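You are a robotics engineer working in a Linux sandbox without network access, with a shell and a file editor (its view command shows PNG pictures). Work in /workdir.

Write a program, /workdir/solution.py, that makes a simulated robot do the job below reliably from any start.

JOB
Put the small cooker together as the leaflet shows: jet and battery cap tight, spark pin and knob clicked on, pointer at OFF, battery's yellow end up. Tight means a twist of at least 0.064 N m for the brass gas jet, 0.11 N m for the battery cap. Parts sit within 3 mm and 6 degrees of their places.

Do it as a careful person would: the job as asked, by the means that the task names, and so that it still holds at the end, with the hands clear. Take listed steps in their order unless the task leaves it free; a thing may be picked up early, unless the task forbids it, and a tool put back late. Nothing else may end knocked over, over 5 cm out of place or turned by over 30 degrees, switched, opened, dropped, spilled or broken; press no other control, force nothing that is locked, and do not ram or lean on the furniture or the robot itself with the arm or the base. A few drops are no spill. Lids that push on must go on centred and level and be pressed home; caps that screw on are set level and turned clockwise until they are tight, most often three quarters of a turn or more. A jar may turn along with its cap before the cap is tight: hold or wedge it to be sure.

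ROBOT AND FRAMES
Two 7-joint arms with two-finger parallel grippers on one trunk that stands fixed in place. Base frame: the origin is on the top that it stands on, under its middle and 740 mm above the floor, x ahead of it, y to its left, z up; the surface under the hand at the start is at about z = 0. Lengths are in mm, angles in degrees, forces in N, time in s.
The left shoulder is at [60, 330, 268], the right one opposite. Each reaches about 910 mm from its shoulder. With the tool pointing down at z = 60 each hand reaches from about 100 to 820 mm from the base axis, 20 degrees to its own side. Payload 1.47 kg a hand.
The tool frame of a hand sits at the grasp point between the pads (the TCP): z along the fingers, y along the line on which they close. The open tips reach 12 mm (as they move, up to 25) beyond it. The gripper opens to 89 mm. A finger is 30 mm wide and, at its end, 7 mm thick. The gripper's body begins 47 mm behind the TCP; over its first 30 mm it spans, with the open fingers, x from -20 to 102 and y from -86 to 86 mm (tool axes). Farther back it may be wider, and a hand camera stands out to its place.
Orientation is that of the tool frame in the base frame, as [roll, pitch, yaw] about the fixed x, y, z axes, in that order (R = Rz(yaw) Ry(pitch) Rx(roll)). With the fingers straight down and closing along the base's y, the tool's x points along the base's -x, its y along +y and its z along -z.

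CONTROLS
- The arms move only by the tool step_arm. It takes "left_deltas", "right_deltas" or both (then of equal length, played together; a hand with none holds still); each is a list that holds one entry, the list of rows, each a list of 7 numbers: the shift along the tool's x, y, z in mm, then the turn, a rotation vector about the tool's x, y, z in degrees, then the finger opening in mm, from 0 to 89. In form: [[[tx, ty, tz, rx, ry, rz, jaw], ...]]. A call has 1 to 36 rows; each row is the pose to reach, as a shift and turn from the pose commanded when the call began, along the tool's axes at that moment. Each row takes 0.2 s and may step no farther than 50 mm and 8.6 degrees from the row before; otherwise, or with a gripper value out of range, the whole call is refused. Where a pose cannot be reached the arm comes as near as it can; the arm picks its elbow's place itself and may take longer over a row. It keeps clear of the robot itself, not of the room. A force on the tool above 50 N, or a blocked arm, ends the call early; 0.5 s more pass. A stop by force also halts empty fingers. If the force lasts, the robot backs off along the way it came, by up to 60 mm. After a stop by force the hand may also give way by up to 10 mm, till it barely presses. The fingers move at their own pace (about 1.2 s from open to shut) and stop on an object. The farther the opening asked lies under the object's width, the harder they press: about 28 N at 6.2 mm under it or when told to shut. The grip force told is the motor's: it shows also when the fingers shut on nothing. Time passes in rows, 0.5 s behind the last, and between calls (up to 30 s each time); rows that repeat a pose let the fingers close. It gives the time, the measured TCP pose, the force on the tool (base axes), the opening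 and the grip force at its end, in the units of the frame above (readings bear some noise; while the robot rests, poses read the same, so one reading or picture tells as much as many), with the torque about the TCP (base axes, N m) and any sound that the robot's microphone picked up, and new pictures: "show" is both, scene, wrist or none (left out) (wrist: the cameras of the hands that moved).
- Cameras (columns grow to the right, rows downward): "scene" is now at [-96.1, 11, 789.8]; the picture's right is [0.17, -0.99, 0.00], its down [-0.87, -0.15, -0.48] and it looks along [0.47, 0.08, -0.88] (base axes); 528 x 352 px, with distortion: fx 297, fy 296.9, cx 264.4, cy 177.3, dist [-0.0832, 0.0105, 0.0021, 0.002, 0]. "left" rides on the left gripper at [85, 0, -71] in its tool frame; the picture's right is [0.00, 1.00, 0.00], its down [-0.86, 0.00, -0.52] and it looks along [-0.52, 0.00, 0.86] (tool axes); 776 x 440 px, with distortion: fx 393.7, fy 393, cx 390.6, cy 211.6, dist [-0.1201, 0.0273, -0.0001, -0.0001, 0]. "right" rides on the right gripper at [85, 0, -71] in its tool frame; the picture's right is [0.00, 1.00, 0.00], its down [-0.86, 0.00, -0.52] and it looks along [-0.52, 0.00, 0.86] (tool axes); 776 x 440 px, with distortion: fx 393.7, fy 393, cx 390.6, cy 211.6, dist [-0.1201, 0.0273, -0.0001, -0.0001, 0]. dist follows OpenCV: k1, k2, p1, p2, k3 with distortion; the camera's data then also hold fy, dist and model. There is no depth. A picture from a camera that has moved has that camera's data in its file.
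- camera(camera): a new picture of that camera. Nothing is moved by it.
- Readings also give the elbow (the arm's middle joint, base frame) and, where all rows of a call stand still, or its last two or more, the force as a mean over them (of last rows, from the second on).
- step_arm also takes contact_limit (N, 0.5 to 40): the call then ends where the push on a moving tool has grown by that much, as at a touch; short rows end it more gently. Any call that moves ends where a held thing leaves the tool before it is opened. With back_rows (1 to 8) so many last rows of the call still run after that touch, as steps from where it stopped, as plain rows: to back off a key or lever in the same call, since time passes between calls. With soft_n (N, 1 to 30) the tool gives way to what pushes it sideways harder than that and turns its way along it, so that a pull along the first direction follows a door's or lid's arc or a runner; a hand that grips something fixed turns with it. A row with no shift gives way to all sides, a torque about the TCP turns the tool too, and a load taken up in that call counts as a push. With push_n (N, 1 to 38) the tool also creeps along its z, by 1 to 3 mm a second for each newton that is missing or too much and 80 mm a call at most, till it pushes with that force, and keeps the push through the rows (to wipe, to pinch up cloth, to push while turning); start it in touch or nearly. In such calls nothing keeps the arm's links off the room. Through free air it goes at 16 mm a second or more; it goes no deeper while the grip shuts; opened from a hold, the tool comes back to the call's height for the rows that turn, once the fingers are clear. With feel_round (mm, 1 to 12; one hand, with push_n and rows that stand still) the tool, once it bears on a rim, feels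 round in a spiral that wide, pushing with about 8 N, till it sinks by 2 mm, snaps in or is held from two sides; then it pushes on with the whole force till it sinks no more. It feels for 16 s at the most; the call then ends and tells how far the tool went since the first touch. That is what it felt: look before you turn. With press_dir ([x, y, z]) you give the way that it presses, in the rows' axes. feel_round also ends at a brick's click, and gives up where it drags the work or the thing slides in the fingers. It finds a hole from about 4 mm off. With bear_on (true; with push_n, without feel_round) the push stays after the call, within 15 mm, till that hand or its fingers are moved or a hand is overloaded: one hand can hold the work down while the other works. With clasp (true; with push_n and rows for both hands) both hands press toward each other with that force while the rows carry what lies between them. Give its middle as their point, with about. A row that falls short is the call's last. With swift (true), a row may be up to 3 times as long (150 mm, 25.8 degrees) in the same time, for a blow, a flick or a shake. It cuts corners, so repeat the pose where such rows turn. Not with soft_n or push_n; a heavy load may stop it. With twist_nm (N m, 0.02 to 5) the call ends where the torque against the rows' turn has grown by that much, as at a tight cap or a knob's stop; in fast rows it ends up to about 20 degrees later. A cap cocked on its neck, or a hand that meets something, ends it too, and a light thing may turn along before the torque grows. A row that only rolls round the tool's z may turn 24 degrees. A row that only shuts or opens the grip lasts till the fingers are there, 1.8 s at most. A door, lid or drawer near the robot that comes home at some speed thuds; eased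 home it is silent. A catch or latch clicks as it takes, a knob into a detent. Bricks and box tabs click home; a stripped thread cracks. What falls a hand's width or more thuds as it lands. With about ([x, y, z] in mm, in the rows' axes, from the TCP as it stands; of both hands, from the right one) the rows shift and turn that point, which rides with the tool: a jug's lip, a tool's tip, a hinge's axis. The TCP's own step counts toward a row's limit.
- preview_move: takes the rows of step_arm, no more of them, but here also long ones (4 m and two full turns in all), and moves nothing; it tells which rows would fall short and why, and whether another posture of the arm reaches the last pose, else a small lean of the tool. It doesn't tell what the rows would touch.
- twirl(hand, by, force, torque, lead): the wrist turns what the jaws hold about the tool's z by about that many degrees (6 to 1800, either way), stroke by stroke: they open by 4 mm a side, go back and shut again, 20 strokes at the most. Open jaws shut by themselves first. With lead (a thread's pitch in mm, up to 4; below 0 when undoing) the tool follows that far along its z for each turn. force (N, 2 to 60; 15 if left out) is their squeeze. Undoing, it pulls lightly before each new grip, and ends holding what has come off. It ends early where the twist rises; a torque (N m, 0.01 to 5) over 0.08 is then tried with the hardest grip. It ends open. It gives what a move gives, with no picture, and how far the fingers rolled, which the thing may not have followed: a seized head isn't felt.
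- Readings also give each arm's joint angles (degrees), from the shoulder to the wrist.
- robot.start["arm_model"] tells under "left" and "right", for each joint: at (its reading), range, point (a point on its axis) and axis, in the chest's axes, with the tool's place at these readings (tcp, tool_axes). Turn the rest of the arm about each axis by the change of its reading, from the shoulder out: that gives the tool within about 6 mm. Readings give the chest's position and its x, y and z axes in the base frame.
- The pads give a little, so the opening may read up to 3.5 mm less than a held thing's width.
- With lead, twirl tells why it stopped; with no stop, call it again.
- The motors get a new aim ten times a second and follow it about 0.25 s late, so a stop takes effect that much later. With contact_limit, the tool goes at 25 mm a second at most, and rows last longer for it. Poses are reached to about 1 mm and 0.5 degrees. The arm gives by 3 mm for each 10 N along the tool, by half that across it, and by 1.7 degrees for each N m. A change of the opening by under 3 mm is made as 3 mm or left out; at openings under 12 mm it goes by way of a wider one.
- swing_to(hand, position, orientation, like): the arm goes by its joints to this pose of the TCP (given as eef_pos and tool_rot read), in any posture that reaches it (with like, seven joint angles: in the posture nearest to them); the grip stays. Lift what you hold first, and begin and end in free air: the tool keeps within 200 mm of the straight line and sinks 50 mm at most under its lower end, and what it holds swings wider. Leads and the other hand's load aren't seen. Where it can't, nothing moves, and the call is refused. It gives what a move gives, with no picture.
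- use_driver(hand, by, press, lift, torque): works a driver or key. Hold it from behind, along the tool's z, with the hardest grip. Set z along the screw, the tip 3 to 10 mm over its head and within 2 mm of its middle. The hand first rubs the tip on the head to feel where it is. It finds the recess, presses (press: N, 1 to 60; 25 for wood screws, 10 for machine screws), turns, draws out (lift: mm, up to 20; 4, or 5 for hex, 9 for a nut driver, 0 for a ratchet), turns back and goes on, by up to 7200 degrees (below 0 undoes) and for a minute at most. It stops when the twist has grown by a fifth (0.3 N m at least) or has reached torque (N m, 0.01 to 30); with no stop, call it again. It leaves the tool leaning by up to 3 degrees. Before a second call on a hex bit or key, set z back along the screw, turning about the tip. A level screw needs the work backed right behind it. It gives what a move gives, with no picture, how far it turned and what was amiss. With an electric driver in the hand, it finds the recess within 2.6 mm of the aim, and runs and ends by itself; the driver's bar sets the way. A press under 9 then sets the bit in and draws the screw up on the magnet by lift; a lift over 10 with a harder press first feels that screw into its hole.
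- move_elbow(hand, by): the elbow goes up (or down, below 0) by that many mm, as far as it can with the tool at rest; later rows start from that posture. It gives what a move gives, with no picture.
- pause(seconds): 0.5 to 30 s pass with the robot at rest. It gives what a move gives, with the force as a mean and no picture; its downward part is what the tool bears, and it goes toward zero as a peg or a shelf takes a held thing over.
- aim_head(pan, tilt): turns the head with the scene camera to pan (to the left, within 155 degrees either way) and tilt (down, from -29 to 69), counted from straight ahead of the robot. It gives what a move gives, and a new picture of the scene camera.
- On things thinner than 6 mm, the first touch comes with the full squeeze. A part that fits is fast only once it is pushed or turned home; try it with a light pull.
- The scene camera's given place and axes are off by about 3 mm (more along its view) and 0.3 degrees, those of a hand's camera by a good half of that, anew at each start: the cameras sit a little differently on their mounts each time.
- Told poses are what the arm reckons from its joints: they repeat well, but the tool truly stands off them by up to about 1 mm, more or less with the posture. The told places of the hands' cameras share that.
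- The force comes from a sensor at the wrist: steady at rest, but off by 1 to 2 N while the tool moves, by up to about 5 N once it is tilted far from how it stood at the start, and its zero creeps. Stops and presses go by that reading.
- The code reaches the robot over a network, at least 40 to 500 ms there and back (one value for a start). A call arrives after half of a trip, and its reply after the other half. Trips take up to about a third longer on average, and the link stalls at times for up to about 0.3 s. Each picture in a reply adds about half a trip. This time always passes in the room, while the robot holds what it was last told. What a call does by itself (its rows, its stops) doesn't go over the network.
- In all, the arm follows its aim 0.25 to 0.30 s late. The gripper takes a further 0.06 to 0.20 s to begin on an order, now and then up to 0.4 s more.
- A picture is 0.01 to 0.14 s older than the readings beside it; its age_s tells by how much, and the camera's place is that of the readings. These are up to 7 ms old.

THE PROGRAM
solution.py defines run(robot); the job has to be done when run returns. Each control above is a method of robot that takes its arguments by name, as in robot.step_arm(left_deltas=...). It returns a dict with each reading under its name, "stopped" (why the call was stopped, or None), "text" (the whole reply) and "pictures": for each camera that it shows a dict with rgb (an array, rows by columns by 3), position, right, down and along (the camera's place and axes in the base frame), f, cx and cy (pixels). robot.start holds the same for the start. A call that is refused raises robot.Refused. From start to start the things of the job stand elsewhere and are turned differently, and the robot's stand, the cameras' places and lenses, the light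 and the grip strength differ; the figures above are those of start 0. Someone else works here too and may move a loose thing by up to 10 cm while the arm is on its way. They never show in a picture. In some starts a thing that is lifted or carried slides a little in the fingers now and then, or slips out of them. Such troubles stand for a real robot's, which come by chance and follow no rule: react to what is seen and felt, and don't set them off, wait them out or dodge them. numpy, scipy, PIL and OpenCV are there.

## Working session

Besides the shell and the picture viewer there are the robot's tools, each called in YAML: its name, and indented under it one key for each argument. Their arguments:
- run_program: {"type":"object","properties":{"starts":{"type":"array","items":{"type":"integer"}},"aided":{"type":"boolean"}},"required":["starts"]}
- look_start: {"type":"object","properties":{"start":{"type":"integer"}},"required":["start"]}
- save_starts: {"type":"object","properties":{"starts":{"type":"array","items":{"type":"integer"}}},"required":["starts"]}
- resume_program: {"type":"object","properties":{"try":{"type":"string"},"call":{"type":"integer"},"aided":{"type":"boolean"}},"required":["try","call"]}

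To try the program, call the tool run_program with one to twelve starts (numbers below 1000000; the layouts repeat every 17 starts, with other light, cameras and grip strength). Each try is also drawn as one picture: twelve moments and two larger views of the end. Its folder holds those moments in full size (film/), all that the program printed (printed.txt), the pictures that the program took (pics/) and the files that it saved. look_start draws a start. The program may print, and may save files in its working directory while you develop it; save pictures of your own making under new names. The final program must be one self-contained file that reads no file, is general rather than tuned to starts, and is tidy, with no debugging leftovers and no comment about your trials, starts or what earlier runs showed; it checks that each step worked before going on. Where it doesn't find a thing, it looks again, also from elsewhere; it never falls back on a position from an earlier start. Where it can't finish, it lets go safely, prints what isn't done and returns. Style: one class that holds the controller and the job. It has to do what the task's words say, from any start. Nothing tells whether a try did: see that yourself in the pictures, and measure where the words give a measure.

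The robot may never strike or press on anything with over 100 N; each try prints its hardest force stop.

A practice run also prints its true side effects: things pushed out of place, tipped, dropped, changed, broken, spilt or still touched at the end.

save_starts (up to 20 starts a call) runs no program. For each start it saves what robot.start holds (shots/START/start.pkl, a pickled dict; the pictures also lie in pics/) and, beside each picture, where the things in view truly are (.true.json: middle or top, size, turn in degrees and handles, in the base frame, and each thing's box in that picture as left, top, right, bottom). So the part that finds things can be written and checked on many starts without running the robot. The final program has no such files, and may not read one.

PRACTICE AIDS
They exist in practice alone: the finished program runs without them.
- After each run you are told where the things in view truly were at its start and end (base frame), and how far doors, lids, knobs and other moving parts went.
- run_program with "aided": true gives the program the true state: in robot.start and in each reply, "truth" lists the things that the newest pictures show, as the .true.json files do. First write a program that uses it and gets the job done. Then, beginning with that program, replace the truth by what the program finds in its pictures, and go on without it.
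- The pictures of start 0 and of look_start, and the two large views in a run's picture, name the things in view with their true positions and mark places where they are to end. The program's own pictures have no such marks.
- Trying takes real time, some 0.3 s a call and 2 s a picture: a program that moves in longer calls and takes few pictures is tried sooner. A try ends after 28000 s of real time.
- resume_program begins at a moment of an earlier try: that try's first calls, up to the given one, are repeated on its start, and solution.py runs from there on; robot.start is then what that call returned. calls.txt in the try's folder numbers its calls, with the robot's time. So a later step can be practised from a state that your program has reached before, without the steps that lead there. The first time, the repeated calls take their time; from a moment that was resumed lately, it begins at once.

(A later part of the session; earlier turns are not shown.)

```bash
cd /workdir/dev; cat p_parts.py p_shape.py
```

```text
def jaws(width):
    """Both fingers and their links at an opening, in the tool frame."""
    tip = tip_reach(width)
    cuts = ((0, 0, 0), (0, 15, 7.5), (17, 15, 8.5), (17.5, 15, 13),
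            (38, 15, 17), (50, 17, 27), (66, 17, 42), (66, 0, 0))
    return shape(*(loft([[(x, side * (width / 2 + y), tip - back) for x, y in ((-a, 0), (a, 0), (a, b), (-a, b))]
                         for back, a, b in cuts], BLACK, 50) for side in (1, -1)))


def hand_gap(tool, shut, opened, points):
    """How far the hand stays from points while it comes down to a pose and works between two openings."""
    x, y, z = carry(inv(tool), points).T
    tip, half = tip_reach(shut), opened / 2
    boxes = ((-15, 15, shut / 2, half + 8, tip), (-15, 15, shut / 2, half + 17, tip - 17),
             (-15, 15, shut / 2, half + 27, tip - 38), (-17, 17, shut / 2, half + 42, tip - 46),
             (-45, 105, -86, 86, -47))
    return min(np.max([back - x, x - front, inner - np.abs(y), np.abs(y) - outer, z - end], axis=0).min()
               for back, front, inner, outer, end in boxes)


# ---------------------------------------------------------------- the cooker

# The body's frame has its origin under the middle of the well; OFF lies towards its y from the valve.
POST, VALVE, NECK = (0, 37.2), (140, -52), (140, 55)
CASE = rings([(9, 10), (9, 64.5), (6.6, DECK)], at=(45, 0), spread=(135.6, 95.6))
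WELL_PIECES = (
    lathe([(47.8, 45), (47.8, 70), (46.4, 76), (44.8, 76), (44.8, 49.9), (10.1, 49.9), (9, 56.2), (0, 56.2), (0, 45)]),
    lathe([(0, 56.2), (3, 56.2), (3, 63.5), (2, 64.5), (0, 64.5)], BRASS, corners=16),
    lathe([(0, 50), (1.8, 50), (1.8, 61), (0, 61)], at=POST, corners=16))
VALVE_PIECES = (
    lathe([(0, 70), (8, 70), (8, 76.5), (6.4, 78), (0, 78)], at=VALVE, corners=24),
    lathe([(0, 78), (2.8, 78), (2.8, 89.2), (2, 90), (0, 90)], BRASS, at=VALVE, corners=16))
NECK_PIECE = lathe([(7.6, 70), (11.1, 70), (11.1, 76), (7.6, 76)], BLACK, at=NECK, corners=32)
CASE_PIECE = loft(np.concatenate([CASE, rings([(47.8, DECK), (47.8, 10)])]), GREY, 6, 0.03)
TRAY = shape(loft(rings([(15, 0), (15, 13.7), (14, 13.7), (14, TRAY_FLOOR)], corners=16, spread=(109.7, 134.7)),
                  MIRROR, 4), period=180)
PRONG = [(72.3, 10), (82.5, 10), (82.5, 49.8), (34.3, 49.8), (34.3, 41.9), (72.3, 33.7)]
SOCKETS = {'well': shape(*WELL_PIECES), 'valve': shape(*VALVE_PIECES), 'neck': shape(NECK_PIECE)}

# All things, standing on their feet, in the order in which they are looked for.
SHAPES = {
    'body': shape(*WELL_PIECES, *VALVE_PIECES, NECK_PIECE, CASE_PIECE, period=360),
    'tray': TRAY,
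    'other tray': TRAY,
    'pot stand': shape(
        lathe([(71.9, 0), (79.7, 0), (79.7, 10), (71.9, 10)], BLACK, corners=72),
        *(plate(PRONG, 4.5, BLACK, yaw, (76, 45)) for yaw in (45, 135, 225, 315)), period=90),
    'drip ring': shape(
        lathe([(48.9, 0), (70.2, 0), (70.2, 11.5), (68.7, 11.5), (68.7, 1), (50.7, 1), (50.7, 11.5), (48.9, 11.5)],
              corners=72)),
    'collar': shape(lathe([(8.6, 0), (26, 0), (26, 8), (8.6, 8.3)], RED)),
    'flame ring': shape(
        lathe([(10.8, 0), (23, 0), (23, 7), (29, 7), (29, 14.9), (25.6, 17.9), (21, 19), (10.8, 19.1)], BRASS)),
    'burner cup': shape(
        lathe([(10.8, 0), (17, 0), (17, 29), (29.1, 29), (29.1, 41), (24.2, 41), (24.2, 34), (10.8, 34)])),
    'knob': shape(
        lathe([(0, 0), (18.9, 0), (18.8, 12), (0, 12)], BLACK),
        plate([(-18.5, 12), (18.5, 12), (18.3, 25), (17.4, 26.5), (-17.4, 26.5), (-18.3, 25)], 11.4, BLACK),
        plate([(2.2, 26.5), (16.6, 26.5), (16.6, 27), (2.2, 27)], 3.1, GREY), period=360),
    'battery cap': shape(lathe([(0, 0), (16.8, 0), (16.8, 18.6), (16, 23.4), (13, 24.6), (0, 25)], BLACK)),
    'crown': shape(
        lathe([(0, 0), (10, 0), (10, 7), (18.8, 7), (19.25, 13.8), (18.8, 15.1), (17.5, 16), (15, 16.5), (0, 17.5)],
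              BLACK)),
    'battery': shape(
        lathe([(0, 0), (6.9, 0), (6.9, 33.6), (0, 33.6)], BLUE, corners=24),
        lathe([(0, 33.6), (6.9, 33.6), (6.9, 48.4), (0, 48.4)], BRASS, corners=24),
        lathe([(0, 48.4), (2.65, 48.4), (2.65, 50), (0, 50)], corners=16)),
    'jet': shape(
        lathe([(0, 0), (7.35, 0), (7.35, 12), (0, 12)], BRASS, corners=6),
        lathe([(0, 12), (6.75, 12), (6.75, 15), (3, 19), (0, 19)], BRASS, corners=24), period=60),
    'spark pin': shape(
        lathe([(0, 0), (5.8, 0), (5.8, 31), (5.3, 32.6), (3, 36), (0, 36)], corners=24),
        lathe([(0, 36), (0.9, 36), (0.9, 43), (0, 43)], corners=16)),
}
DECK_SHAPE = shape(CASE_PIECE)
# What keeps two of the parts upright on their tray.
HOLDERS = {'battery': shape(lathe([(7.3, 0), (11.3, 0), (11.3, 14), (7.3, 14)], BLACK, corners=32)),
           'spark pin': shape(lathe([(0, 0), (1.8, 0), (1.8, 10), (0, 10)], corners=16))}
TRAYS = ('tray', 'other tray')
# What parts may stand on: its name, its middle and half sizes, and its height.
FLOORS = [(tray, (0, 0), (124, 149), TRAY_FLOOR) for tray in TRAYS]
FLOORS += [('body', (45, 0), (144, 104), DECK), ('body', (0, 0), (40, 40), 50)]
LEAST_RATING = dict.fromkeys(SHAPES, 0.42) | {
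    'body': 0.3, 'spark pin': 0.38, 'battery': 0.35, 'tray': 0.55, 'other tray': 0.55, 'crown': 0.54,
    'battery cap': 0.51}
SURE_RATING = 0.6
LOOKALIKES = (('knob', 'battery cap', 'crown'), ('battery', 'jet'))


def step(base, at, seated, entered, rim, width, tips, rolls=(0,), offsets=((0, 0), (7, 0), (-7, 0)), leans=(12, 22),
         play=9, yaw=0, period=0, click=0, lead=0, twist=0):
    """One step of the leaflet.

    The part goes onto base, at a point of the body, turned by yaw and any number of periods. Its foot is at the height
    seated when it is home, under entered once it has found its way, and at rim at most when it has missed. The fingers
    take it where it is width wide, with their tips that far above its foot, and stand open by play around it; the hand
    has one of the rolls against it, and one of the offsets or leans. It may need a force to click on, or have a thread,
    and rests a little higher until it is fast. Its holds are its poses in the tool frame, each with a cost."""
    reach = tip_reach(width)
    tools = [(8 * abs(x), pose_of([x, y, tips + reach], upright(0))) for x, y in offsets]
    tools += [(20 * lean, pose_of([-7, 0, tips - 1], upright(0) @ turn(1, -lean)) @ pose_of([-14, 0, -reach]))
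              for lean in leans]
    holds = [(cost, inv(spun(way) @ tool)) for cost, tool in tools for way in rolls]
    return SimpleNamespace(
        base=base, seat=pose_of([*at, seated], turn(2, yaw)), seated=seated, entered=entered, rim=rim,
        resting=seated + (1.5 if click else 2.5 * lead), width=width, tips=tips, play=play, holds=holds,
        period=period, click=click, lead=lead, twist=twist)


STEPS = {
    'jet': step('well', (0, 0), 57, 62.5, 65, 14.7, 3, [30], [(x, 0) for x in (0, 5, -5, 10, -10)], lead=1, twist=0.1),
    'spark pin': step('well', POST, 50, 56, 62, 11.9, 11, [0], [(-11.5, 0)], (),
                      play=5.5, yaw=90, period=360, click=20),
    'burner cup': step('well', (0, 0), 50, 53, 77, 58, 29),
    'drip ring': step('well', (0, 0), 70, 73, 77, 4.5, 5, [0], [(0, 67.5), (0, -67.5)], ()),
    'flame ring': step('burner cup', (0, 0), 84, 86.4, 92, 57.5, 10),
    'crown': step('flame ring', (0, 0), 96, 99, 104, 37.6, 9),
    'collar': step('valve', VALVE, 70, 73.5, 91, 52, 2, play=8),
    'knob': step('valve', VALVE, 79.7, 85, 91, 12.1, 14.5, [0, 180], leans=(), yaw=90, period=360, click=22),
    'battery': step('neck', NECK, 40, 50, 77, 13.9, 38),
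    'battery cap': step('neck', NECK, 70, 77.5, 91, 32.5, 12, lead=2, twist=0.17),
    'pot stand': step('drip ring', (0, 0), 70, 75, 83, 4.6, 40, [45], [(45, 0), (-45, 0)], (), play=12, period=90),
}
# Seen at a slant over a socket, a held part seems a little farther from the camera than it is.
SLANT_ERROR = pose_of([0.55, 0, 0])
FEEL_PATTERN = [np.zeros(3), *(1.1 * heading(np.arange(0, 360, 60))), *(2.3 * heading(np.arange(30, 390, 40)))]


def fallen(name, tilt):
    """A part that has fallen over by tilt, as a shape of its own with the part's pose in it."""
    s, T = SHAPES[name], pose_of([0, 0, 0], turn(1, tilt))
    T[:3, 3] = -at_height(carry(T, s.middle), carry(T, s.points)[:, 2].min())
    form = shape(placed_piece(s, T), period=360 * (tilt < 180))
    form.part, form.holds = T, []
    return form


def lying(name, tilt, high, low):
    """A part that lies on its side, with its holds.

    The fingers take it at some heights along its axis: the high ones let it be stood up, the low ones only moved,
    as does a hold by its ends."""
    form, length = fallen(name, tilt), SHAPES[name].height

    def holds(along, width, yaw, aside=0):
        x, _, z = carry(form.part, np.array([0, 0, along]))
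        return [inv(pose_of([x, aside, max(2, z - 8) + tip_reach(width)], upright(way))) for way in (yaw, yaw + 180)]

    form.holds, form.other_holds = ([(8 * abs(along - high[0]), hold) for along in heights
                                     for hold in holds(along, STEPS[name].width, 0)] for heights in (high, low))
    if tilt == 90:
        form.other_holds += [(300 + 8 * abs(y), hold) for y in (0, 11, -11)
                             for hold in holds(length / 2, length, 90, y)]
    return form


def upturned(name, tips):
    """A part that stands on its head. It is held as usual, but with the finger tips at that height."""
    form = fallen(name, 180)
    form.other_holds = [(cost, hold @ pose_of([0, 0, STEPS[name].tips - tips])) for cost, hold in STEPS[name].holds]
    return form


FALLEN = {
    'jet': [lying('jet', 90, [17.5], [6, -5])],
    'spark pin': [lying('spark pin', 90, [20, 28, 36], [12, 4, -5])],
    'burner cup': [upturned('burner cup', 3)] + [lying('burner cup', tilt, [35, 43, 27], []) for tilt in (67.5, 84)],
    'flame ring': [upturned('flame ring', 4)],
    'crown': [upturned('crown', 2.5)],
    'battery': [lying('battery', 90, [28, 19, 38, 48], [10, 0])],
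    'battery cap': [upturned('battery cap', 14), lying('battery cap', 90, [18, 25], [10, 0])],
}
# Where one hand passes an upturned part to the other.
MEETING = (360, 0, 260)
# Where in the body's frame a lying part is stood up again, with the hand level beside the deck.
DECK_EDGE = [pose_of([x, y, DECK], turn(2, yaw) @ turn(1, 5)) for x, y, yaws in (
    (-78, 83, (0, -45, -90)), (-78, -83, (0, 45, 90)), (85, 83, (-60, -90, -120)), (85, -83, (60, 90, 120)),
    (168, 0, (150, 180, 210))) for yaw in yaws]


def turns(place, period):
    """A place turned by each period, or by small steps for a round thing."""
    return [place @ spun(yaw) for yaw in np.arange(0, 360, period or 15)]


def drawn_back(tool, by):
    """A tool's pose so much higher: back along its fingers, or straight up if they point sideways."""
    return tool @ pose_of([0, 0, by / tool[2, 2]]) if tool[2, 2] < -0.8 else raised(tool, by)


def above(tool, hold):
    """A tool's pose drawn back so far that the part that it holds so can be carried."""
    return drawn_back(tool, max(70, CARRY - (tool @ hold)[2, 3]) + 60 * (1 + tool[2, 2]))


# ---------------------------------------------------------------- shapes

def pose_of(p, R=None):
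    """A rigid placement as a 4 x 4 matrix."""
    T = np.eye(4)
    T[:3, 3], T[:3, :3] = p, np.eye(3) if R is None else R
    return T


def spun(yaw):
    return pose_of([0, 0, 0], turn(2, yaw))


def raised(T, by):
    return pose_of([0, 0, by]) @ T


def tilt_of(T):
    return np.degrees(np.arccos(np.clip(T[2, 2], -1, 1)))


def carry(T, points):
    return points @ T[:3, :3].T + T[:3, 3]


def loft(hoops, paint, spacing=3.0, trust=1.0):
    """A closed surface through rings of points, with sample points along its edges and the trust that they earn."""
    a = np.asarray(hoops, float)
    b, d = np.roll(a, -1, 1), np.roll(a, -1, 0)
    c = np.roll(b, -1, 0)
    normal = np.cross(c - a, d - b)
    normal *= np.sign(np.sum(normal * (a - a.mean((0, 1)))))
    area = norm(normal) / 2
    normal /= 2 * area[..., None] + 1e-9
    start, run = np.stack([a, a]).reshape(-1, 3), np.stack([b - a, d - a]).reshape(-1, 3)
    sides = np.stack([np.stack([normal, np.roll(normal, 1, axis)], -2) for axis in (0, 1)]).reshape(-1, 2, 3)
    count = np.ceil(norm(run) / spacing - 1e-6).astype(int) * np.all(norm(sides) > 0.5, axis=1)
    edge = np.repeat(np.arange(len(count)), count)
    share = (np.arange(len(edge)) - np.repeat(count.cumsum() - count, count) + 0.5) / count[edge]
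    faces = area > 1e-3
    return dict(quads=np.stack([a, b, c, d], -2)[faces], normals=normal[faces], areas=area[faces],
                paints=np.full(faces.sum(), paint), points=start[edge] + run[edge] * share[:, None],
                tangents=unit(run[edge]), sides=sides[edge], lengths=norm(run[edge]) / count[edge],
                trust=np.full(len(edge), trust))


def rings(profile, at=(0, 0), corners=48, spread=(0, 0)):
    """Rings from (radius, height) pairs; spread draws their quarters apart into rounded rectangles."""
    r, z = np.array(profile, float).T[..., None, None]
    way = heading((np.arange(corners) + 0.5) * 360 / corners)
    return np.sign(way) * [*spread, 0] + [*at, 0] + r * way / np.cos(np.pi / corners) + z * [0, 0, 1]


def lathe(profile, paint=GREY, **placing):
    return loft(rings(profile, **placing), paint)


def plate(outline, thickness, paint, yaw=0, hub=None):
    """An upright plate from (x, z) pairs, all of which can be seen from its hub."""
    x, z = np.array(outline, float).T
    face = np.stack([x, 0 * x, z], -1)
    middle = 0 * face + (face.mean(0) if hub is None else [hub[0], 0, hub[1]])
    half = np.array([0, thickness / 2, 0])
    return loft(np.array([middle - half, face - half, face + half, middle + half]) @ turn(2, yaw).T, paint)


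def shape(*pieces, period=0):
    """One shape from pieces. Unless it is round, period is the turn after which it looks the same."""
    s = SimpleNamespace(**{key: np.concatenate([piece[key] for piece in pieces]) for key in pieces[0]})
    s.crease = np.sum(s.sides[:, 0] * s.sides[:, 1], axis=1) < 0.88
    s.middle = (s.points.min(0) + s.points.max(0)) / 2
    s.radius, s.height = norm(s.points - s.middle).max(), s.points[:, 2].max()
    s.period, s.step = period, np.clip(s.radius / 22, 2.5, 9)
    s.yaws = np.arange(0, period or 1, 75 * s.step / s.radius)
    s.core = shape(pieces[0]) if period and len(pieces) > 1 else s
    return s


def placed_piece(s, T):
    """A placed shape as a piece of another."""
    piece = {key: getattr(s, key) for key in ('areas', 'paints', 'lengths', 'trust')}
    piece |= {key: getattr(s, key) @ T[:3, :3].T for key in ('normals', 'tangents', 'sides')}
    return piece | {key: carry(T, getattr(s, key)) for key in ('quads', 'points')}
```

```bash
cd /workdir/dev; cat p_see.py; cat debug.py; cat lg
```

```text
# ---------------------------------------------------------------- pictures

def make_view(picture, hand, tool, mount, width):
    """A hand camera's picture without lens distortion, with its edge directions and kinds of paint."""
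    f = picture['f']
    lens = np.array([[f, 0, picture['cx']], [0, picture.get('fy', f), picture['cy']], [0, 0, 1]])
    ideal = np.array([[f, 0, CANVAS[0] / 2], [0, f, CANVAS[1] / 2], [0, 0, 1]])
    bend = np.array(picture.get('dist', np.zeros(5)))
    source = cv2.initUndistortRectifyMap(lens, bend, None, ideal, CANVAS, cv2.CV_32FC2)[0]
    rgb = cv2.remap(picture['rgb'].astype(np.float32), source, None, cv2.INTER_CUBIC, borderMode=cv2.BORDER_REPLICATE)
    rgb = np.maximum(rgb, 0)
    inside = np.all((source > 3) & (source < np.array(picture['rgb'].shape[1::-1]) - 4), axis=-1)
    tone = cv2.GaussianBlur(np.sqrt(rgb + 25) * 16, (0, 0), 0.8)
    gx, gy = (cv2.Sobel(tone, cv2.CV_32F, *order, scale=0.125) for order in ((1, 0), (0, 1)))
    xx, xy, yy = ((a * b).sum(-1) for a, b in ((gx, gx), (gx, gy), (gy, gy)))
    faint = max(9.0, 6 * np.median((xx + yy)[inside]))
    edges = np.stack([xx - yy, 2 * xy], -1) * (inside / (xx + yy + faint))[..., None]
    view = SimpleNamespace(hand=hand, tool=tool, camera=tool @ mount, covers=[(jaws(width), tool)], focal=f,
                           tone=tone, edges=edges.astype(np.float32), inside=inside)
    covered = np.zeros(inside.shape, np.uint8)
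    for quad in project(view, carry(tool, view.covers[0][0].quads))[0]:
        cv2.fillConvexPoly(covered, quad.astype(np.int32), 1)
    view.free = inside & (cv2.dilate(covered, np.ones((13, 13), np.uint8)) == 0)
    view.paints = paints_of(cv2.GaussianBlur(rgb, (0, 0), 0.7), inside, inside & (covered > 0))
    return view


def told_camera(picture):
    axes = Rotation.from_matrix(np.array([picture[key] for key in ('right', 'down', 'along')]).T)
    return pose_of(picture['position'], axes.as_matrix())


def paints_of(rgb, inside, fingers):
    """The kind of paint at each pixel; the colour cast comes from pale areas, the black level from the fingers."""
    light = rgb.mean(-1) + 1
    pale = inside & (light >= np.median(light[inside])) & (np.ptp(rgb, axis=-1) < 0.3 * light)
    if pale.any():
        rgb = rgb / np.median(rgb[pale] / light[pale, None], axis=0)
    red, yellow = np.moveaxis(-np.diff(rgb, axis=-1), -1, 0) / (3 * light + 30)
    dark = light < 2.2 * np.median(light[fingers])
    kinds = [yellow < -0.07, yellow > np.maximum(0.09, red), red > 0.1, dark]
    return np.select(kinds, [BLUE, BRASS, RED, BLACK], GREY).astype(np.uint8)


def project(view, points):
    """Pixels of points, and the points in the camera's frame."""
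    c = (points - view.camera[:3, 3]) @ view.camera[:3, :3]
    return c[..., :2] * (view.focal / np.maximum(c[..., 2:], 1)) + np.array(CANVAS) / 2, c


def sample(image, pixels):
    """Picture values at a table of pixels."""
    return cv2.remap(image, pixels.astype(np.float32), None, cv2.INTER_LINEAR)


def lookup(image, pixels):
    """Picture values at the nearest pixels."""
    x, y = np.moveaxis(np.clip(pixels + 0.5, 0, np.array(CANVAS) - 1).astype(int), -1, 0)
    return image[y, x]


def hidden(eye, points, things):
    """Which points the placed shapes hide from an eye."""
    covered = np.zeros(len(points), bool)
    for s, T in things:
        rays, middle = (points - eye) @ T[:3, :3], (carry(T, s.middle) - eye) @ T[:3, :3]
        near = np.flatnonzero(~covered & (norm(np.cross(unit(rays), middle)) < s.radius))
        if len(near):
            corners = s.quads - s.middle + middle
            depth = np.sum(corners[:, 0] * s.normals, axis=1)
            corners, rays = corners[depth < 0], rays[near].astype(np.float32)
            fence = np.cross(corners, np.roll(corners, -1, 1))
            fence *= np.sign(np.sum(fence.sum(1) * corners[:, 0], axis=1))[:, None, None]
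            behind = rays @ s.normals[depth < 0].T.astype(np.float32) < depth[depth < 0] - 0.35
            for k in range(4):
                behind &= rays @ fence[:, k].T.astype(np.float32) >= 0
            covered[near] = behind.any(axis=1)
    return covered


def outline(view, s, T, others=(), most=500):
    """The edges of a placed shape that show in a view: points, directions across them, pixel lengths and trust."""
    eye = view.camera[:3, 3]
    facing = np.einsum('nkj,nj->nk', s.sides, (eye - T[:3, 3]) @ T[:3, :3] - s.points) > 0
    index = np.flatnonzero((facing[:, 0] != facing[:, 1]) | s.crease & facing[:, 0])
    stride = max(1, len(index) / most)
    index = index[np.arange(0, len(index) - 0.5, stride).astype(int)]
    index = index[~hidden(eye, carry(T, s.points[index]), [(s, T), *others])]
    points = carry(T, s.points[index])
    along = project(view, points + 0.1 * s.tangents[index] @ T[:3, :3].T)[0] - project(view, points)[0]
    across = along[:, ::-1] * [1, -1] / (norm(along)[:, None] + 1e-9)
    return points, across, norm(along) * 10 * s.lengths[index] * stride, s.trust[index]


def doubled(across):
    """Directions as vectors of twice their angle, so that opposite ones agree."""
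    return np.stack([across[..., 0] ** 2 - across[..., 1] ** 2, 2 * across[..., 0] * across[..., 1]], -1)


def nearest_edges(view, pixels, across, reach):
    """Offsets from pixels to the edges that the picture shows beside them, and how sure each is."""
    steps = np.arange(-reach - 1, reach + 1.1, 0.5)
    line = pixels[:, None] + steps[:, None] * across[:, None]
    slope = norm(sample(view.tone, line + 0.5 * across[:, None]) - sample(view.tone, line - 0.5 * across[:, None]))
    clear = np.maximum(0, np.sum(sample(view.edges, line) * doubled(across)[:, None], axis=-1))[:, 1:-1]
    before, here, after = slope[:, :-2], slope[:, 1:-1], slope[:, 2:]
    worth = ((here >= before) & (here > after)) * clear * np.sqrt(here) * np.exp(-(steps[1:-1] / reach) ** 2 * 1.5)
    best = np.arange(len(pixels)), worth.argmax(axis=1)
    shift = 0.25 * (after - before)[best] / np.maximum((2 * here - before - after)[best], 1e-6)
    return steps[1:-1][best[1]] + np.clip(shift, -0.25, 0.25), clear[best] * (worth[best] > 0)


def matches(view, s, T, others, reach):
    """The outline's points in a view, each with its direction, length, offset to an edge and sureness."""
    points, across, length, trust = outline(view, s, T, [*view.covers, *others])
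    pixels = project(view, points)[0]
    keep = lookup(view.inside, pixels)
    found = nearest_edges(view, pixels[keep], across[keep], reach) if keep.any() else (length[keep], length[keep])
    return points[keep], across[keep], (length * trust)[keep], *found


def nudge(shift):
    """The placement for a small shift and rotation vector."""
    return pose_of(shift[:3], Rotation.from_rotvec(shift[3:]).as_matrix())


def fit(s, T, views, loose, others=(), reaches=(6, 4, 2.5, 1.5, 1.5), frame=np.eye(3), mount=(1e-3, 1e-3)):
    """Draws a placed shape onto the edges of views; loose and mount are the expected errors in mm and degrees.

    Gives the placement and the correction of the cameras' mount that goes with it."""
    spread = np.r_[loose[:3], np.radians(loose[3:]), [mount[0]] * 3, [np.radians(mount[1])] * 3,
                   [0.25] * 3 * len(views)]
    x = np.zeros(len(spread))

    def placed():
        return pose_of(T[:3, 3], frame) @ nudge(x[:6]) @ pose_of(np.zeros(3), frame.T @ T[:3, :3])

    for reach in reaches:
        rows, offsets, weights, P = [], [], [], placed()
        for k, view in enumerate(views):
            view = SimpleNamespace(**vars(view))
            view.camera = pose_of(-x[12 + 3 * k:15 + 3 * k]) @ view.camera @ nudge(x[6:12])
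            points, across, length, offset, sure = matches(view, s, P, others, reach)
            c = project(view, points)[1]
            near = np.c_[across, -np.sum(across * c[:, :2], axis=1) / c[:, 2]] * view.focal / c[:, 2:]
            far = near @ view.camera[:3, :3].T
            row = np.zeros((len(c), len(x)))
            row[:, :12] = np.c_[far @ frame, np.cross(points - P[:3, 3], far) @ frame, -near, np.cross(near, c)]
            row[:, 12 + 3 * k:15 + 3 * k] = far
            rows.append(row)
            offsets.append(offset)
            weights.append(sure ** 2 * np.minimum(length, 8) / 12)
        rows, offsets, weights, step = np.vstack(rows), np.concatenate(offsets), np.concatenate(weights), 0 * x
        for scale in np.array([1.0, 0.6, 0.4, 0.3, 0.3]) * reach:
            w = weights / (scale ** 2 + (offsets - rows @ step) ** 2)
            step = np.linalg.solve(rows.T * w @ rows + np.diag(spread ** -2), rows.T @ (w * offsets) - x / spread ** 2)
        x += step
    return placed(), nudge(x[6:12])


def agreement(s, T, views, others=()):
    """The share of a placed shape's outline that lies on edges, and how many pixels of it show."""
    good = shown = 0
    for view in views:
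        _, _, length, offset, sure = matches(view, s, T, others, 2)
        good, shown = good + length @ (sure * (np.abs(offset) < 1.5)), shown + length.sum()
    return good / (shown + 10), shown


def skin(view, s, T, others=(), most=150):
    """Points spread over the faces of a placed shape that show in a view, and their paints."""
    eye, count = view.camera[:3, 3], np.arange(most) + 0.5
    facing = np.sum(unit((eye - T[:3, 3]) @ T[:3, :3] - s.quads[:, 0]) * s.normals, axis=1)
    share = np.cumsum(s.areas * np.maximum(0, facing - 0.15))
    index = np.searchsorted(share, count / most * share[-1])
    u, v = 0.2 + 0.6 * (count * [[0.755], [0.570]] % 1)
    points = carry(T, np.einsum('kn,nkj->nj', [(1 - u) * (1 - v), u * (1 - v), u * v, (1 - u) * v], s.quads[index]))
    keep = (s.paints[index] != MIRROR) & ~hidden(eye, points, [(s, T), *others])
    return points[keep], s.paints[index][keep]


def rating(s, T, views, others=()):
    """How well views bear out a placed shape, by its edges and by each of its paints: from 0 to 1."""
    right, count = np.zeros(5), np.zeros(5)
    for view in views:
        points, paints = skin(view, s, T, [*view.covers, *others])
        pixels = project(view, points)[0]
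        free = lookup(view.free, pixels)
        right += np.bincount(paints, free & (lookup(view.paints, pixels) == paints), 5)
        count += np.bincount(paints, free, 5)
    weight = np.minimum(count / 5, 1)
    painted = (weight @ (right / np.maximum(count, 1)) + 0.01) / (weight.sum() + 0.01)
    return agreement(s, T, views, others)[0] * np.sqrt(painted)


def glance(view, image, points, shifts):
    """Picture values at points, for each of many shifts of them."""
    c, moved = project(view, points)[1].astype(np.float32), (shifts @ view.camera[:3, :3]).astype(np.float32)
    x, y, z = (moved[:, k, None] + c[:, k] for k in range(3))
    z = np.maximum(z, 1) / np.float32(view.focal)
    return cv2.remap(image, x / z + CANVAS[0] // 2, y / z + CANVAS[1] // 2, cv2.INTER_NEAREST)


def scan(s, views, spots, placings, step):
    """Rough scores of a shape, for each placing shifted to each spot of a grid with that step."""
    on_edge, length_seen, painted, skin_seen = np.zeros((4, len(placings), len(spots)))
    tiles = np.round(spots / max(110, 2 * s.radius) * [1, 1, 4]) @ [1, 100, 10000]
    for view in views:
        pixels, c = project(view, spots)
        seen = np.all(np.abs(pixels / CANVAS - 0.5) < 0.55, axis=1) & (c[:, 2] > 40)
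        if not seen.any():
            continue
        blur = 0.4 * step * view.focal / np.median(c[seen, 2])
        edges = np.dstack([cv2.GaussianBlur(view.edges * view.free[..., None], (0, 0), blur), view.free])
        paints = (view.paints + 1) * view.free
        for tile in np.unique(tiles[seen]):
            index = np.flatnonzero(seen & (tiles == tile))
            middle = spots[index].mean(0)
            for k, placing in enumerate(placings):
                T = pose_of(middle) @ placing
                points, across, length, _ = outline(view, s, T, most=70)
                found = glance(view, edges, points, spots[index] - middle)
                on_edge[k, index] += np.tensordot(found[..., :2], doubled(across) * length[:, None])
                length_seen[k, index] += found[..., 2] @ length
                points, wanted = skin(view, s, T, most=24)
                if len(points):
                    found = glance(view, paints, points, spots[index] - middle)
                    painted[k, index] += np.sum(found == wanted + 1, axis=1)
                    skin_seen[k, index] += np.sum(found > 0, axis=1)
    return on_edge / (length_seen + 0.2 * length_seen.max() + 1) * (0.2 + painted / (skin_seen + 1))


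def grid(low, high, step):
    """Points that cover a rectangle of the table."""
    x, y = np.meshgrid(*(np.arange(a, b + step / 2, step) for a, b in zip(low[:2], high[:2])))
    return np.stack([x, y, 0 * x], -1).reshape(-1, 3).astype(float)


NEARBY = grid((-7.5, -7.5), (7.5, 7.5), 1.5)


def peaks(scores, spots, count, apart):
    """The best placing and spot of a scan, then the next best ones that lie apart."""
    best = scores.max(0)
    for _ in range(count):
        k = best.argmax()
        if best[k] <= 0:
            return
        yield scores[:, k].argmax(), spots[k]
        best = np.where(norm(spots - spots[k]) < apart, 0, best)


def search(s, views, spots, step, others=(), count=3):
    """Likely placements of a standing shape among the spots of a grid, each with its rating, the best first."""
    rough, found = [spun(yaw) for yaw in s.core.yaws], []
    for k, spot in peaks(scan(s.core, views, spots, rough, step), spots, count, 4 * step):
        closer = [rough[k] @ spun(yaw) for yaw in (np.arange(-3, 4) * 15 * step / s.radius if s.core.period else [0])]
        around = spot + grid((-step, -step), (step, step), step / 3)
        for k, spot in peaks(scan(s.core, views, around, closer, step / 3), around, 1, step):
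            T = pose_of(spot) @ closer[k]
            if s.core is not s:
                T = T @ spun(s.yaws[scan(s, views, spot[None], [spun(yaw) for yaw in s.yaws], s.step).argmax()])
            T = refine(s, T, views, others, step / 2 if s.core is s else s.step)
            found.append(level_or_leaning(s, T, views, others))
    return sorted(found, key=lambda f: -f[0])


def level_or_leaning(s, T, views, others):
    """A level placement with its rating, or one that leans on a thing beside it if that suits clearly better."""
    rate = rating(s, T, views, others)
    gaps = [norm((carry(P, each.points) - T[:3, 3])[:, :2]).min() for each, P in others]
    if 15 < s.radius < 100 and rate > 0.15 and min(gaps, default=np.inf) < s.radius:
        leaning = refine(s, T, views, others, 3, rise=4, tilt=8)
        better = rating(s, leaning, views, others)
        if tilt_of(leaning) > 1.5 and better > rate + 0.06:
            return better, leaning
    return rate, T


def refine(s, T, views, others, off, rise=1.0, tilt=0.01):
    """Fits a shape that may be off by so many mm sideways and upwards, and by so many degrees of tilt."""
    reach = off * max(view.focal / norm(view.camera[:3, 3] - carry(T, s.middle)) for view in views)
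    loose = [off, off, rise, tilt, tilt, np.degrees(off / s.radius) if s.period else 0.01]
    return fit(s, T, views, loose, others, np.maximum(1.5, reach * np.array([1.3, 0.8, 0.5, 0.25, 0])))[0]


def in_fingers(s, held, view):
    """The placement of a shape that was gripped so in the tool frame, unless a view shows clearly that it has slid."""
    tool, view = view.tool, SimpleNamespace(**vars(view) | {'inside': view.free})
    pivot = pose_of([held[0, 3], 0, 15])
    placings = [pose_of([0, 0, 0], tool[:3, :3]) @ pivot @ pose_of([0, 0, 0], turn(1, lean)) @ inv(pivot) @ held
                for lean in range(-18, 19, 3)]
    spots = carry(tool, grid((-1, -3), (1, 12), 1)[:, [0, 2, 1]])
    kept = fit(s, tool @ held, [view], [0.4, 0.2, 0.05, 0.01, 0.01, 0.01], frame=tool[:3, :3], reaches=(2.5, 1.5))[0]
    slid = [kept] + [pose_of(spot) @ placings[k] for k, spot in peaks(scan(s, [view], spots, placings, 1), spots, 3, 3)]
    loose = [0.4, 0.2, 0.8, 0.5, 1.5, 0.5]
    guesses = [kept] + [fit(s, T, [view], loose, frame=tool[:3, :3], reaches=(5, 3, 2, 1.5))[0] for T in slid]
    share, shown = np.array([agreement(s, T, [view]) for T in guesses]).T
    aside = np.array([abs((inv(tool) @ T @ inv(held) @ pivot - pivot)[0, 3]) for T in guesses])
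    scores = share * np.minimum(1, shown / shown[0]) - 0.04 * aside
    return guesses[np.argmax(scores + 0.15 * (np.arange(len(guesses)) == 0))]


def wipe(views, s, T):
    """Takes the edges of a placed shape out of views, so that nothing else is found on them."""
    for view in views:
        spared = np.ones(view.inside.shape, np.uint8)
        pixels, c = project(view, outline(view, s, T, most=1500)[0])
        for (x, y), depth in zip(np.clip(pixels, -99, 9999).astype(int), c[:, 2]):
            cv2.circle(spared, (x, y), int(2 + 2.2 * view.focal / max(depth, 100)), 0, -1)
        view.edges = view.edges * spared[..., None]


def table_end(views, ys):
    """The first of these y at which a long edge runs along the table, or at which the views end."""
    line = np.stack(np.broadcast_arrays(np.arange(60.0, 460, 5), ys[:, None], 0), -1)
    good = seen = 0
    for view in views:
        pixels = project(view, line)[0]
        across = unit(project(view, line + [1, 0, 0])[0] - pixels)[..., ::-1] * [1, -1]
        free = lookup(view.free, pixels)
        good = good + np.sum(sample(view.edges, pixels) * doubled(across) * free[..., None], axis=(1, 2))
        seen = seen + free.sum(1)
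    return ys[np.argmax(np.r_[((good > 0.3 * seen) | (seen < 20))[:-1], True])]




# ======== development wrapper (not part of the final program)
import pickle, time, os, traceback
np.set_printoptions(precision=1, suppress=True, linewidth=200)
TRUE_NAMES = {'body': 'small cooker body', 'jet': 'brass gas jet', 'flame ring': 'brass flame ring', 'crown': 'burner crown', 'collar': 'knob collar', 'knob': 'flame knob', 'battery': 'ignition battery', 'pot stand': 'round pot stand'}
LOG = open('log.txt', 'w')
def log(*a): print(*a, file=LOG, flush=True)
def six(T): return np.r_[T[:3, 3], Rotation.from_matrix(T[:3, :3]).as_rotvec(degrees=True)]
class Proxy:
    def __init__(s, robot, n): s.r, s.n, s.Refused, s.start, s.truth, s.fresh = robot, n, robot.Refused, robot.start, {}, set()
    def __getattr__(s, k):
        def f(**kw):
            try: o = getattr(s.r, k)(**kw)
            except s.r.Refused as e: s.n += 1; log('   refused', s.n, k, str(e)[:90]); raise
            s.n += 1
            if s.n > 1600: raise SystemError('call cap')
            if k == 'camera': s.truth = {t['name']: t for t in o.get('truth') or []}; return o
            h = kw.get('hand') or ('left' if 'left_deltas' in kw else 'right')
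            opts = {a: b for a, b in kw.items() if a not in ('left_deltas', 'right_deltas', 'hand', 'position', 'orientation', 'like')}
            s.elbow = min(getattr(s, '__dict__').get('elbow', 0), o['right_elbow'][1]); s.fold = max(s.__dict__.get('fold', 0), o[h + '_joint angles'][3])
            R = Rotation.from_euler('xyz', o[h + '_tool_rot'], degrees=True).as_matrix()
            log('   #%d t%.0f %s %s' % (s.n, o['t'], h[0], k[:5]), np.array(o[h + '_eef_pos']), 'yaw%.0f tilt%.0f' % (bearing(-R[:, 0]), np.degrees(np.arccos(min(1, -R[2, 2])))), 'F', np.array(o[h + '_force']), 'Tz%.2f w%.1f' % (o[h + '_ft_torque'][2], o[h + '_width']),
                opts or '', 'STOP ' + o['stopped'][-70:] if o['stopped'] else '', 'HEARD %s' % o['heard'] if o.get('heard') else '', 'rolled %s' % o['fingers rolled'] if 'fingers rolled' in o else '', np.round(o[h + '_joint angles']).astype(int) if k == 'swing_to' or o[h + '_joint angles'][3] > 172 else '', 'ELBOW %.0f' % o[h + '_elbow'][1] if o[h + '_elbow'][1] < -425 else '')
            return o
        return f
class Debug(Cooker):
    meta = []; cur = ''; toppled = set()
    def true(s, name):
        t = s.robot.truth.get(TRUE_NAMES.get(name, name))
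        if t:
            R = turn(2, t['yaw'] + 90 * (name == 'knob')); p = at_height(t['centre'], t['foot_top_z'][0])
            return pose_of(p + (R @ [-57.5, 0, 0] if name == 'body' else 0), R), t['tilt']
    def err(s, name, T):
        t = s.true(name)
        if not t: return ''
        if t[1] > 50: u = s.robot.truth[TRUE_NAMES.get(name, name)]; return 'LYING %s yaw %s tilt %s' % (u['centre'], u['yaw'], u['tilt'])
        c = carry(T, [0, 0, SHAPES[name].height / 2 * (name != 'body')])
        return 'err %s yaw%.1f truetilt %s' % (np.r_[(c - t[0][:3, 3])[:2], T[2, 3] - t[0][2, 3]], wrap(bearing(T[:, 0]) - bearing(t[0][:, 0]), SHAPES[name].period or 1e-9), t[1])
    def look(s, hand):
        v = super().look(hand); v.n = s.robot.n
        s.meta.append(dict(n=v.n, hand=hand, tool=v.tool, mount=s.mounts[hand], width=s.state[hand + '_width'], cur=s.cur, truth=s.robot.truth, places=dict(s.places), done=dict(s.done)))
        pickle.dump(s.meta, open('meta.pkl', 'wb')); log('   #%d look' % v.n); return v
    def believable(s, name, rate, T, views):
        ok = super().believable(name, rate, T, views)
        log('  see', name, '%.2f' % rate, ok, T[:3, 3], 'yaw%.1f tilt%.1f' % (bearing(T[:, 0]), tilt_of(T)), s.err(name, T), [v.n for v in views]); return ok
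    def settle(s, hand, goal, **o):
        name = s.cur
        if DROP and o.get('contact_limit') == 8 and name not in s.toppled and (o['step'] == 4 or np.random.rand() < 0.4):
            s.toppled = s.toppled | {name}; f = np.random.rand(); P = s.aim[hand].copy(); P[:3, 3] += f * (goal - P)[:3, 3]
            s.move(hand, P, step=10); log('  DROP', name, 'over rim %.0f' % (P[2, 3] - goal[2, 3] + (4 if o['step'] == 4 else 24)))
            s.move(hand, jaw=s.held_width + 7, rest=2); s.move(hand, raised(P, 45), step=20); s.move(hand, jaw=0, rest=1)
            return False
        return super().settle(hand, goal, **o)
    def look_at(s, spot):
        log('  look_at', spot, {k: [round(h[0], 2) for h in v] for k, v in s.hints.items() if k not in s.places and k not in s.done}); return super().look_at(spot)
    def in_hand(s, name, held, view):
        new = super().in_hand(name, held, view); t = s.true(name); view.held = held
        s.meta[-1]['held'] = held
        log('  held', name, new[:3, 3], 'was', held[:3, 3], 'lean', six(new @ inv(held))[3:], s.err(name, view.tool @ new))
        if t:
            d = (t[0][:3, 3] + [0, 0, SHAPES[name].height / 2] - carry(view.tool @ held, [0, 0, SHAPES[name].height / 2])) @ view.tool[:3, :3]
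            if norm(d) > 3 + 2 * (name == 'drip ring') or abs(t[1] - tilt_of(view.tool @ held)) > 2.5: log('  SLID', name, d, t[1]); print('slid', name, d, t[1])
        return new
    def seen_seat(s, name, views):
        T = super().seen_seat(name, views); t = s.true('body')
        log('  seat', name, T[:3, 3], 'body-based', s.seat(name)[:3, 3], 'true', (t[0] @ STEPS[name].seat)[:3, 3] if t else ''); return T
    def plan(s, name, holds, goals, margin):
        t = time.time(); p = super().plan(name, holds, goals, margin)
        log('  plan', name, 'lies' * s.lies(name), 'm', margin, 'to', goals[0][:3, 3], *([None] if p is None else (p[0], p[1][:3, 3], 'lean %.0f' % (180 - tilt_of(p[1])), 'cost %.0f' % min(c for c, _ in p[2]))), '%.1fs' % (time.time() - t)); return p
    def hand_over(s, hand, name, held):
        log('  HANDOVER', name, hand); r = super().hand_over(hand, name, held); log('  HANDED', r[0] != hand); return r
    def take_up(s, hand, name, held):
        if TOPPLE.get(name) == 180 and name not in s.toppled:
            s.toppled = s.toppled | {name}; super().take_up(hand, name, held); form, real = FALLEN[name][0], STEPS[name].holds
            s.shapes[name] = SimpleNamespace(**vars(SHAPES[name]), part=inv(form.part)); STEPS[name].holds = form.other_holds
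            h2, held2 = s.hand_over(hand, name, held); STEPS[name].holds = real; s.shapes[name] = form
            s.set_down(h2, name, held2, turns(s.free_place(name), 0)); s.withdraw(h2, s.held_width + 9); s.shapes[name] = SHAPES[name]
            s.move(hand, jaw=0); log('  FLIPPED', name)
            return False
        if FALL and name not in s.toppled:
            s.toppled = s.toppled | {name}; top = above(s.aim[hand], held); s.lift(hand, 16, step=4, contact_limit=10)
            goal, pace = top, 20
            if np.random.rand() < 0.3:
                s.move(hand, top, step=20); d = at_height(s.seat(name)[:3, 3] - top[:3, 3], 0); goal, pace = pose_of(d * min(1, 220 / norm(d))) @ top, 30
            way = (inv(s.aim[hand]) @ goal)[:3, 3]; n = int(np.ceil(norm(way) / pace)); k = np.random.randint(1, n + 1)
            rows = [[*map(float, way * min(i / n, 1)), 0, 0, 0, 0 if i < k else s.held_width + 5] for i in range(1, n + 3)]
            log('  FALL', name, 'carry' if pace == 30 else 'lift', k, n); s.call('step_arm', **{hand + '_deltas': [rows]}); s.aim[hand] = s.pose(hand)
            s.move(hand, jaw=s.held_width + 12, rest=1); s.move(hand, jaw=0, rest=1)
            return False
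        if name in TOPPLE and name not in s.toppled:
            s.toppled = s.toppled | {name}; log('  TOPPLE', name)
            s.lift(hand, 16, step=4); s.lift(hand, 14 + 15 * np.random.rand(), step=10); tool = s.aim[hand]
            s.move(hand, tool @ pose_of([0, 0, 0], turn(1, TOPPLE[name])), spin=8); s.move(hand, jaw=STEPS[name].width + 18, rest=3); s.move(hand, raised(s.aim[hand], 30)); s.move(hand, raised(tool, 30), rest=2)
            return False
        return super().take_up(hand, name, held)
    def travel(s, hand, goal):
        ok = super().travel(hand, goal)
        if not ok or np.abs(s.joints(hand) - goal).max() > 20: log('  TRAVEL', ok, hand, np.round(goal), np.round(s.joints(hand)))
        return ok
    def calibrate(s, hand):
        m = s.mounts[hand]; super().calibrate(hand); log('  calibrated', hand, np.round(six(inv(m) @ s.mounts[hand]), 2).tolist(), s.err('body', s.places['body']))
    def at_home(s, name, views):
        T = super().at_home(name, views); P = s.seat(name) if T is None else s.places['body'] @ T
        log('  home', name, T is not None, '%.2f' % rating(SHAPES[name], P, views, s.around(name)), six(inv(s.seat(name)) @ P), s.err(name, P)); return T
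    def enter(s, hand, name, held, tool, zero):
        n = s.robot.n; ok = super().enter(hand, name, held, tool, zero); log('  enter', name, ok, 'foot %.1f' % (s.pose(hand) @ held)[2, 3], 'calls', s.robot.n - n); s.extra += (s.robot.n - n) * (s.robot.n - n > 4); return ok
    def grip(s, hand, name, hold, margin):
        s.tries += 1; held = super().grip(hand, name, hold, margin); log('  grip', name, held is not None)
        if held is not None: s.meta[-1]['ref'] = held
        return held
    def survey(s):
        if not s.resumed: super().survey(); log('  table', s.wall, s.left_end, s.front)
    def assemble(s, name):
        if name in s.done: return
        if name == STOP_AT: raise RuntimeError('dev stop')
        s.cur = name; s.tries = s.extra = 0; t = time.time()
        pickle.dump((s.robot.n, {k: v for k, v in vars(s).items() if k not in ('robot', 'resumed')}), open('state_%s.pkl' % name.replace(' ', ''), 'wb'))
        log('STEP', name, 'call', s.robot.n, 'real %.0f' % (time.time() - T0))
        if TOPPLE and name not in TOPPLE: s.places.pop('nothing', None); return
        try: super().assemble(name)
        except RuntimeError as e:
            if not TOPPLE and not DROP and not FALL: raise
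            print('FAILED', e); log('  FAILED', e); s.places.pop(name, None); s.done[name] = STEPS[name].seat
        if s.tries > 1 or s.extra: print(name, 'tries', s.tries, 'felt', s.extra)
T0 = time.time()
TOPPLE = eval(os.environ.get('X', 'TOPPLE_SET'))
DROP = TOPPLE.pop('drop', 0); FALL = TOPPLE.pop('fall', 0)
def run(robot):
    if RESUME:
        n, saved = pickle.load(open(RESUME, 'rb')); c = Debug.__new__(Debug); vars(c).update(saved); c.robot = Proxy(robot, n); c.resumed = True
    else:
        c = Debug(Proxy(robot, 0)); c.resumed = False
    try: c.work()
    except Exception: log(traceback.format_exc()); print(traceback.format_exc()[-600:])
    print('done', len(c.done), 'calls', c.robot.n, 'elbow gap %.0f fold %.0f' % (c.robot.elbow - c.wall, c.robot.fold), 'real %.0f' % (time.time() - T0))
#!/bin/bash
f=/workdir/runs/$(printf %03d $((10#$1)))_start$2/log.txt
awk -v s="STEP $3 call" '/^STEP/{p=index($0,s)==1} p' $f | { if [ -z "$5" ]; then grep -v "^   #.*[^P] *$\|see body.*True\|  seat" ; else cat; fi; } | sed 's/ommanded pose now lies.*got//; s/truetilt/tt/; s/  */ /g; s/yaw-\?0\.0 //g; s/tilt0\.0 //; s/tilt0 //; s/.contact_limit.: /cl/; s/step_ //; s/\[ /[/g; s/ it found no way.*//' | cut -c1-150 | head -${4:-40}
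```

```bash
cd /workdir/runs/048_start227; ls; cat printed.txt; grep -n "STEP\|FLIPPED\|HANDED\|FAILED\|STOP\|ELBOW\|TRAVEL" log.txt | cut -c1-170 | head -80
```

```text
calls.txt
film
film.png
log.txt
meta.pkl
pics
printed.txt
solution.py
state_battery.pkl
state_batterycap.pkl
state_burnercup.pkl
state_collar.pkl
state_crown.pkl
state_dripring.pkl
state_flamering.pkl
state_jet.pkl
state_knob.pkl
state_potstand.pkl
state_sparkpin.pkl
burner cup tries 3 felt 0
FAILED the flame ring is not to be found
FAILED the crown would not go into its place
crown tries 9 felt 0
battery cap tries 3 felt 0
done 4 calls 595 elbow gap 121 fold 179 real 1244
104:STEP jet call 84 real 174
105:STEP spark pin call 84 real 174
106:STEP burner cup call 84 real 174
136:  HANDED True
139:   #110 t213 r step_ [354.8 -32.7 140.9] yaw-180 tilt90 F [-0.2  0.9  1. ] Tz0.01 w58.1 {'contact_limit': 4} STOP earm on something outside); the commanded pose is no
144:  FLIPPED burner cup
226:   #185 t395 l step_ [247.2  40.2 120.6] yaw71 tilt63 F [-0.2 -0.4  0.2] Tz0.04 w58.1 {'contact_limit': 3} STOP ommanded pose now lies on the row's line, as far along
258:   #206 t426 l step_ [317.8 144.3 100.2] yaw146 tilt0 F [ 0.1 -0.2  0.2] Tz0.01 w57.2 {'contact_limit': 2.5} STOP ommanded pose now lies on the row's line, as far alo
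266:STEP drip ring call 211 real 624
267:STEP flame ring call 211 real 624
296:  HANDED True
302:   #239 t485 r step_ [359.4 -36.9  87.5] yaw179 tilt89 F [-0.1  0.9  0.7] Tz0.06 w57.5 {'contact_limit': 4} STOP ommanded pose now lies on the row's line, as far alon
307:  FLIPPED flame ring
352:  TRAVEL True right [ 13.  -2.  27. 127.   1.  55. -96.] [ 37.  -2.   3. 127.   0.  55. -95.]
378:  TRAVEL True right [ 19.  -2.  21. 127.   1.  55. -96.] [ 40.  -2.  -0. 127.   0.  55. -96.]
406:  TRAVEL True right [-21.  -0.  51. 126.   0.  55.  75.] [ 22.  -0.   9. 125.   0.  55.  75.]
428:  FAILED the flame ring is not to be found
429:STEP crown call 337 real 818
450:  TRAVEL True left [ -6.  29.  21. 142. -79. -78. 144.] [-71.  94.  82. 159. -30.   2.  66.]
458:  HANDED True
460:  TRAVEL False left [ -8. -35.  -1. 136.  -0.  79. 126.] [-101.  102.   82.  162.  -26.   30.   62.]
461:  TRAVEL False left [ -8. -35.  -1. 136.  -0.  79. -54.] [-101.  102.   82.  162.  -26.   30.   62.]
462:  TRAVEL False left [ -8. -35.  -1. 136.  -0.  79.  81.] [-101.  102.   82.  162.  -26.   30.   62.]
463:  TRAVEL False left [ -8. -35.  -1. 136.  -0.  79.  -9.] [-101.  102.   82.  162.  -26.   30.   62.]
467:   #363 t698 r step_ [400.1 -99.5  53. ] yaw-45 tilt0 F [0.9 0.1 0. ] Tz0.01 w37.3 {'contact_limit': 3} STOP ommanded pose now lies on the row's line, as far along as
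472:  FLIPPED crown
479:  TRAVEL False left [ 24. -10.  10. 136.   2.  54.  78.] [-101.  102.   82.  162.  -26.   30.   62.]
480:  TRAVEL False left [ 46. -11.  -1. 137.  -0.  54. -90.] [-101.  102.   82.  162.  -26.   30.   62.]
481:  TRAVEL False left [  9.  -7.  16. 133.   2.  54.  69.] [-101.  102.   82.  162.  -26.   30.   62.]
482:  TRAVEL False left [ 53. -10.   1. 136.   0.  54. -81.] [-101.  102.   82.  162.  -26.   30.   62.]
483:  TRAVEL False left [ 24.  -4.  16. 130.   1.  54.  -6.] [-101.  102.   82.  162.  -26.   30.   62.]
484:  TRAVEL False left [ 28. -18.  10. 143.   4.  55. 171.] [-101.  102.   82.  162.  -26.   30.   62.]
485:  TRAVEL False left [ 31.   8.  10. 116.  -2.  57.  -3.] [-101.  102.   82.  162.  -26.   30.   62.]
486:  TRAVEL False left [ 34. -32.   4. 154.   2.  58. 171.] [-101.  102.   82.  162.  -26.   30.   62.]
487:  TRAVEL False left [-32. -22.   7. 124. -11. 106. 153.] [-101.  102.   82.  162.  -26.   30.   62.]
488:  TRAVEL False left [-29. -31.  12. 131. -16. 102. 135.] [-101.  102.   82.  162.  -26.   30.   62.]
489:  TRAVEL False left [-42. -18.   6. 120.  -4. 109. 168.] [-101.  102.   82.  162.  -26.   30.   62.]
490:  TRAVEL False left [ -54.  -23.   -8.  125.   12.  105. -150.] [-101.  102.   82.  162.  -26.   30.   62.]
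491:  TRAVEL False left [ -60.  -38.  -19.  138. -160.  -71.   99.] [-101.  102.   82.  162.  -26.   30.   62.]
492:  TRAVEL False left [-28. -36.  20. 137. 160. -72. -96.] [-101.  102.   82.  162.  -26.   30.   62.]
528:   #403 t767 l step_ [ 393.5 -107.5   47.9] yaw-5 tilt0 F [-0.1 -0.7  0.3] Tz0.00 w46.7 {'contact_limit': 6} STOP ommanded pose now lies on the row's line, as far alo
541:   #412 t779 l step_ [ 392.6 -106.5   47. ] yaw-5 tilt0 F [-0.2 -0.5 -0.2] Tz0.01 w46.7 {'contact_limit': 6} STOP ommanded pose now lies on the row's line, as far alo
588:   #444 t826 l step_ [ 392.1 -106.8   46.4] yaw-4 tilt0 F [-0.1 -0.7  0.7] Tz0.00 w46.7 {'contact_limit': 6} STOP ommanded pose now lies on the row's line, as far alo
602:   #454 t838 l step_ [ 392.5 -107.3   46.7] yaw-4 tilt0 F [-0.2 -0.3  1. ] Tz-0.01 w46.7 {'contact_limit': 6} STOP ommanded pose now lies on the row's line, as far al
639:   #479 t877 l step_ [ 392.4 -107.5   46.1] yaw-5 tilt0 F [-0.2  0.   2. ] Tz-0.01 w46.7 {'contact_limit': 6} STOP ommanded pose now lies on the row's line, as far al
652:   #488 t889 l step_ [ 392.8 -107.1   46.2] yaw-4 tilt0 F [-0.5  0.2  0.8] Tz0.01 w46.7 {'contact_limit': 6} STOP ommanded pose now lies on the row's line, as far alo
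689:   #513 t928 l step_ [ 392.2 -107.2   45.3] yaw-4 tilt0 F [-0.3 -0.2 -0.3] Tz0.00 w46.7 {'contact_limit': 6} STOP ommanded pose now lies on the row's line, as far alo
702:   #522 t940 l step_ [ 392.8 -107.8   39.1] yaw-4 tilt0 F [-0.2  0.   0.6] Tz-0.01 w46.7 {'contact_limit': 6} STOP ommanded pose now lies on the row's line, as far al
707:  FAILED the crown would not go into its place
708:STEP collar call 525 real 1084
709:STEP knob call 525 real 1084
710:STEP battery call 525 real 1084
711:STEP battery cap call 525 real 1084
734:  HANDED False
739:   #546 t976 l step_ [ 260.  -220.2   40.6] yaw-30 tilt0 F [-0.1 -0.2  0. ] Tz0.00 w32.7 {'contact_limit': 3} STOP ommanded pose now lies on the row's line, as far al
744:  FLIPPED battery cap
790:   #579 t1028 r step_ [191.3  62.8 112.6] yaw-65 tilt12 F [ 1.  -0.1  0.3] Tz-0.04 w32.7 {'contact_limit': 2.5} STOP ommanded pose now lies on the row's line, as far 
796:   #584 t1089 r twirl [190.2  64.9 107.4] yaw-180 tilt0 F [ 1.1  0.  -0.1] Tz0.00 w49.7 {'by': 360, 'lead': 2, 'torque': 0.136, 'force': 22} STOP the twist at the wri
806:STEP pot stand call 592 real 1241
```

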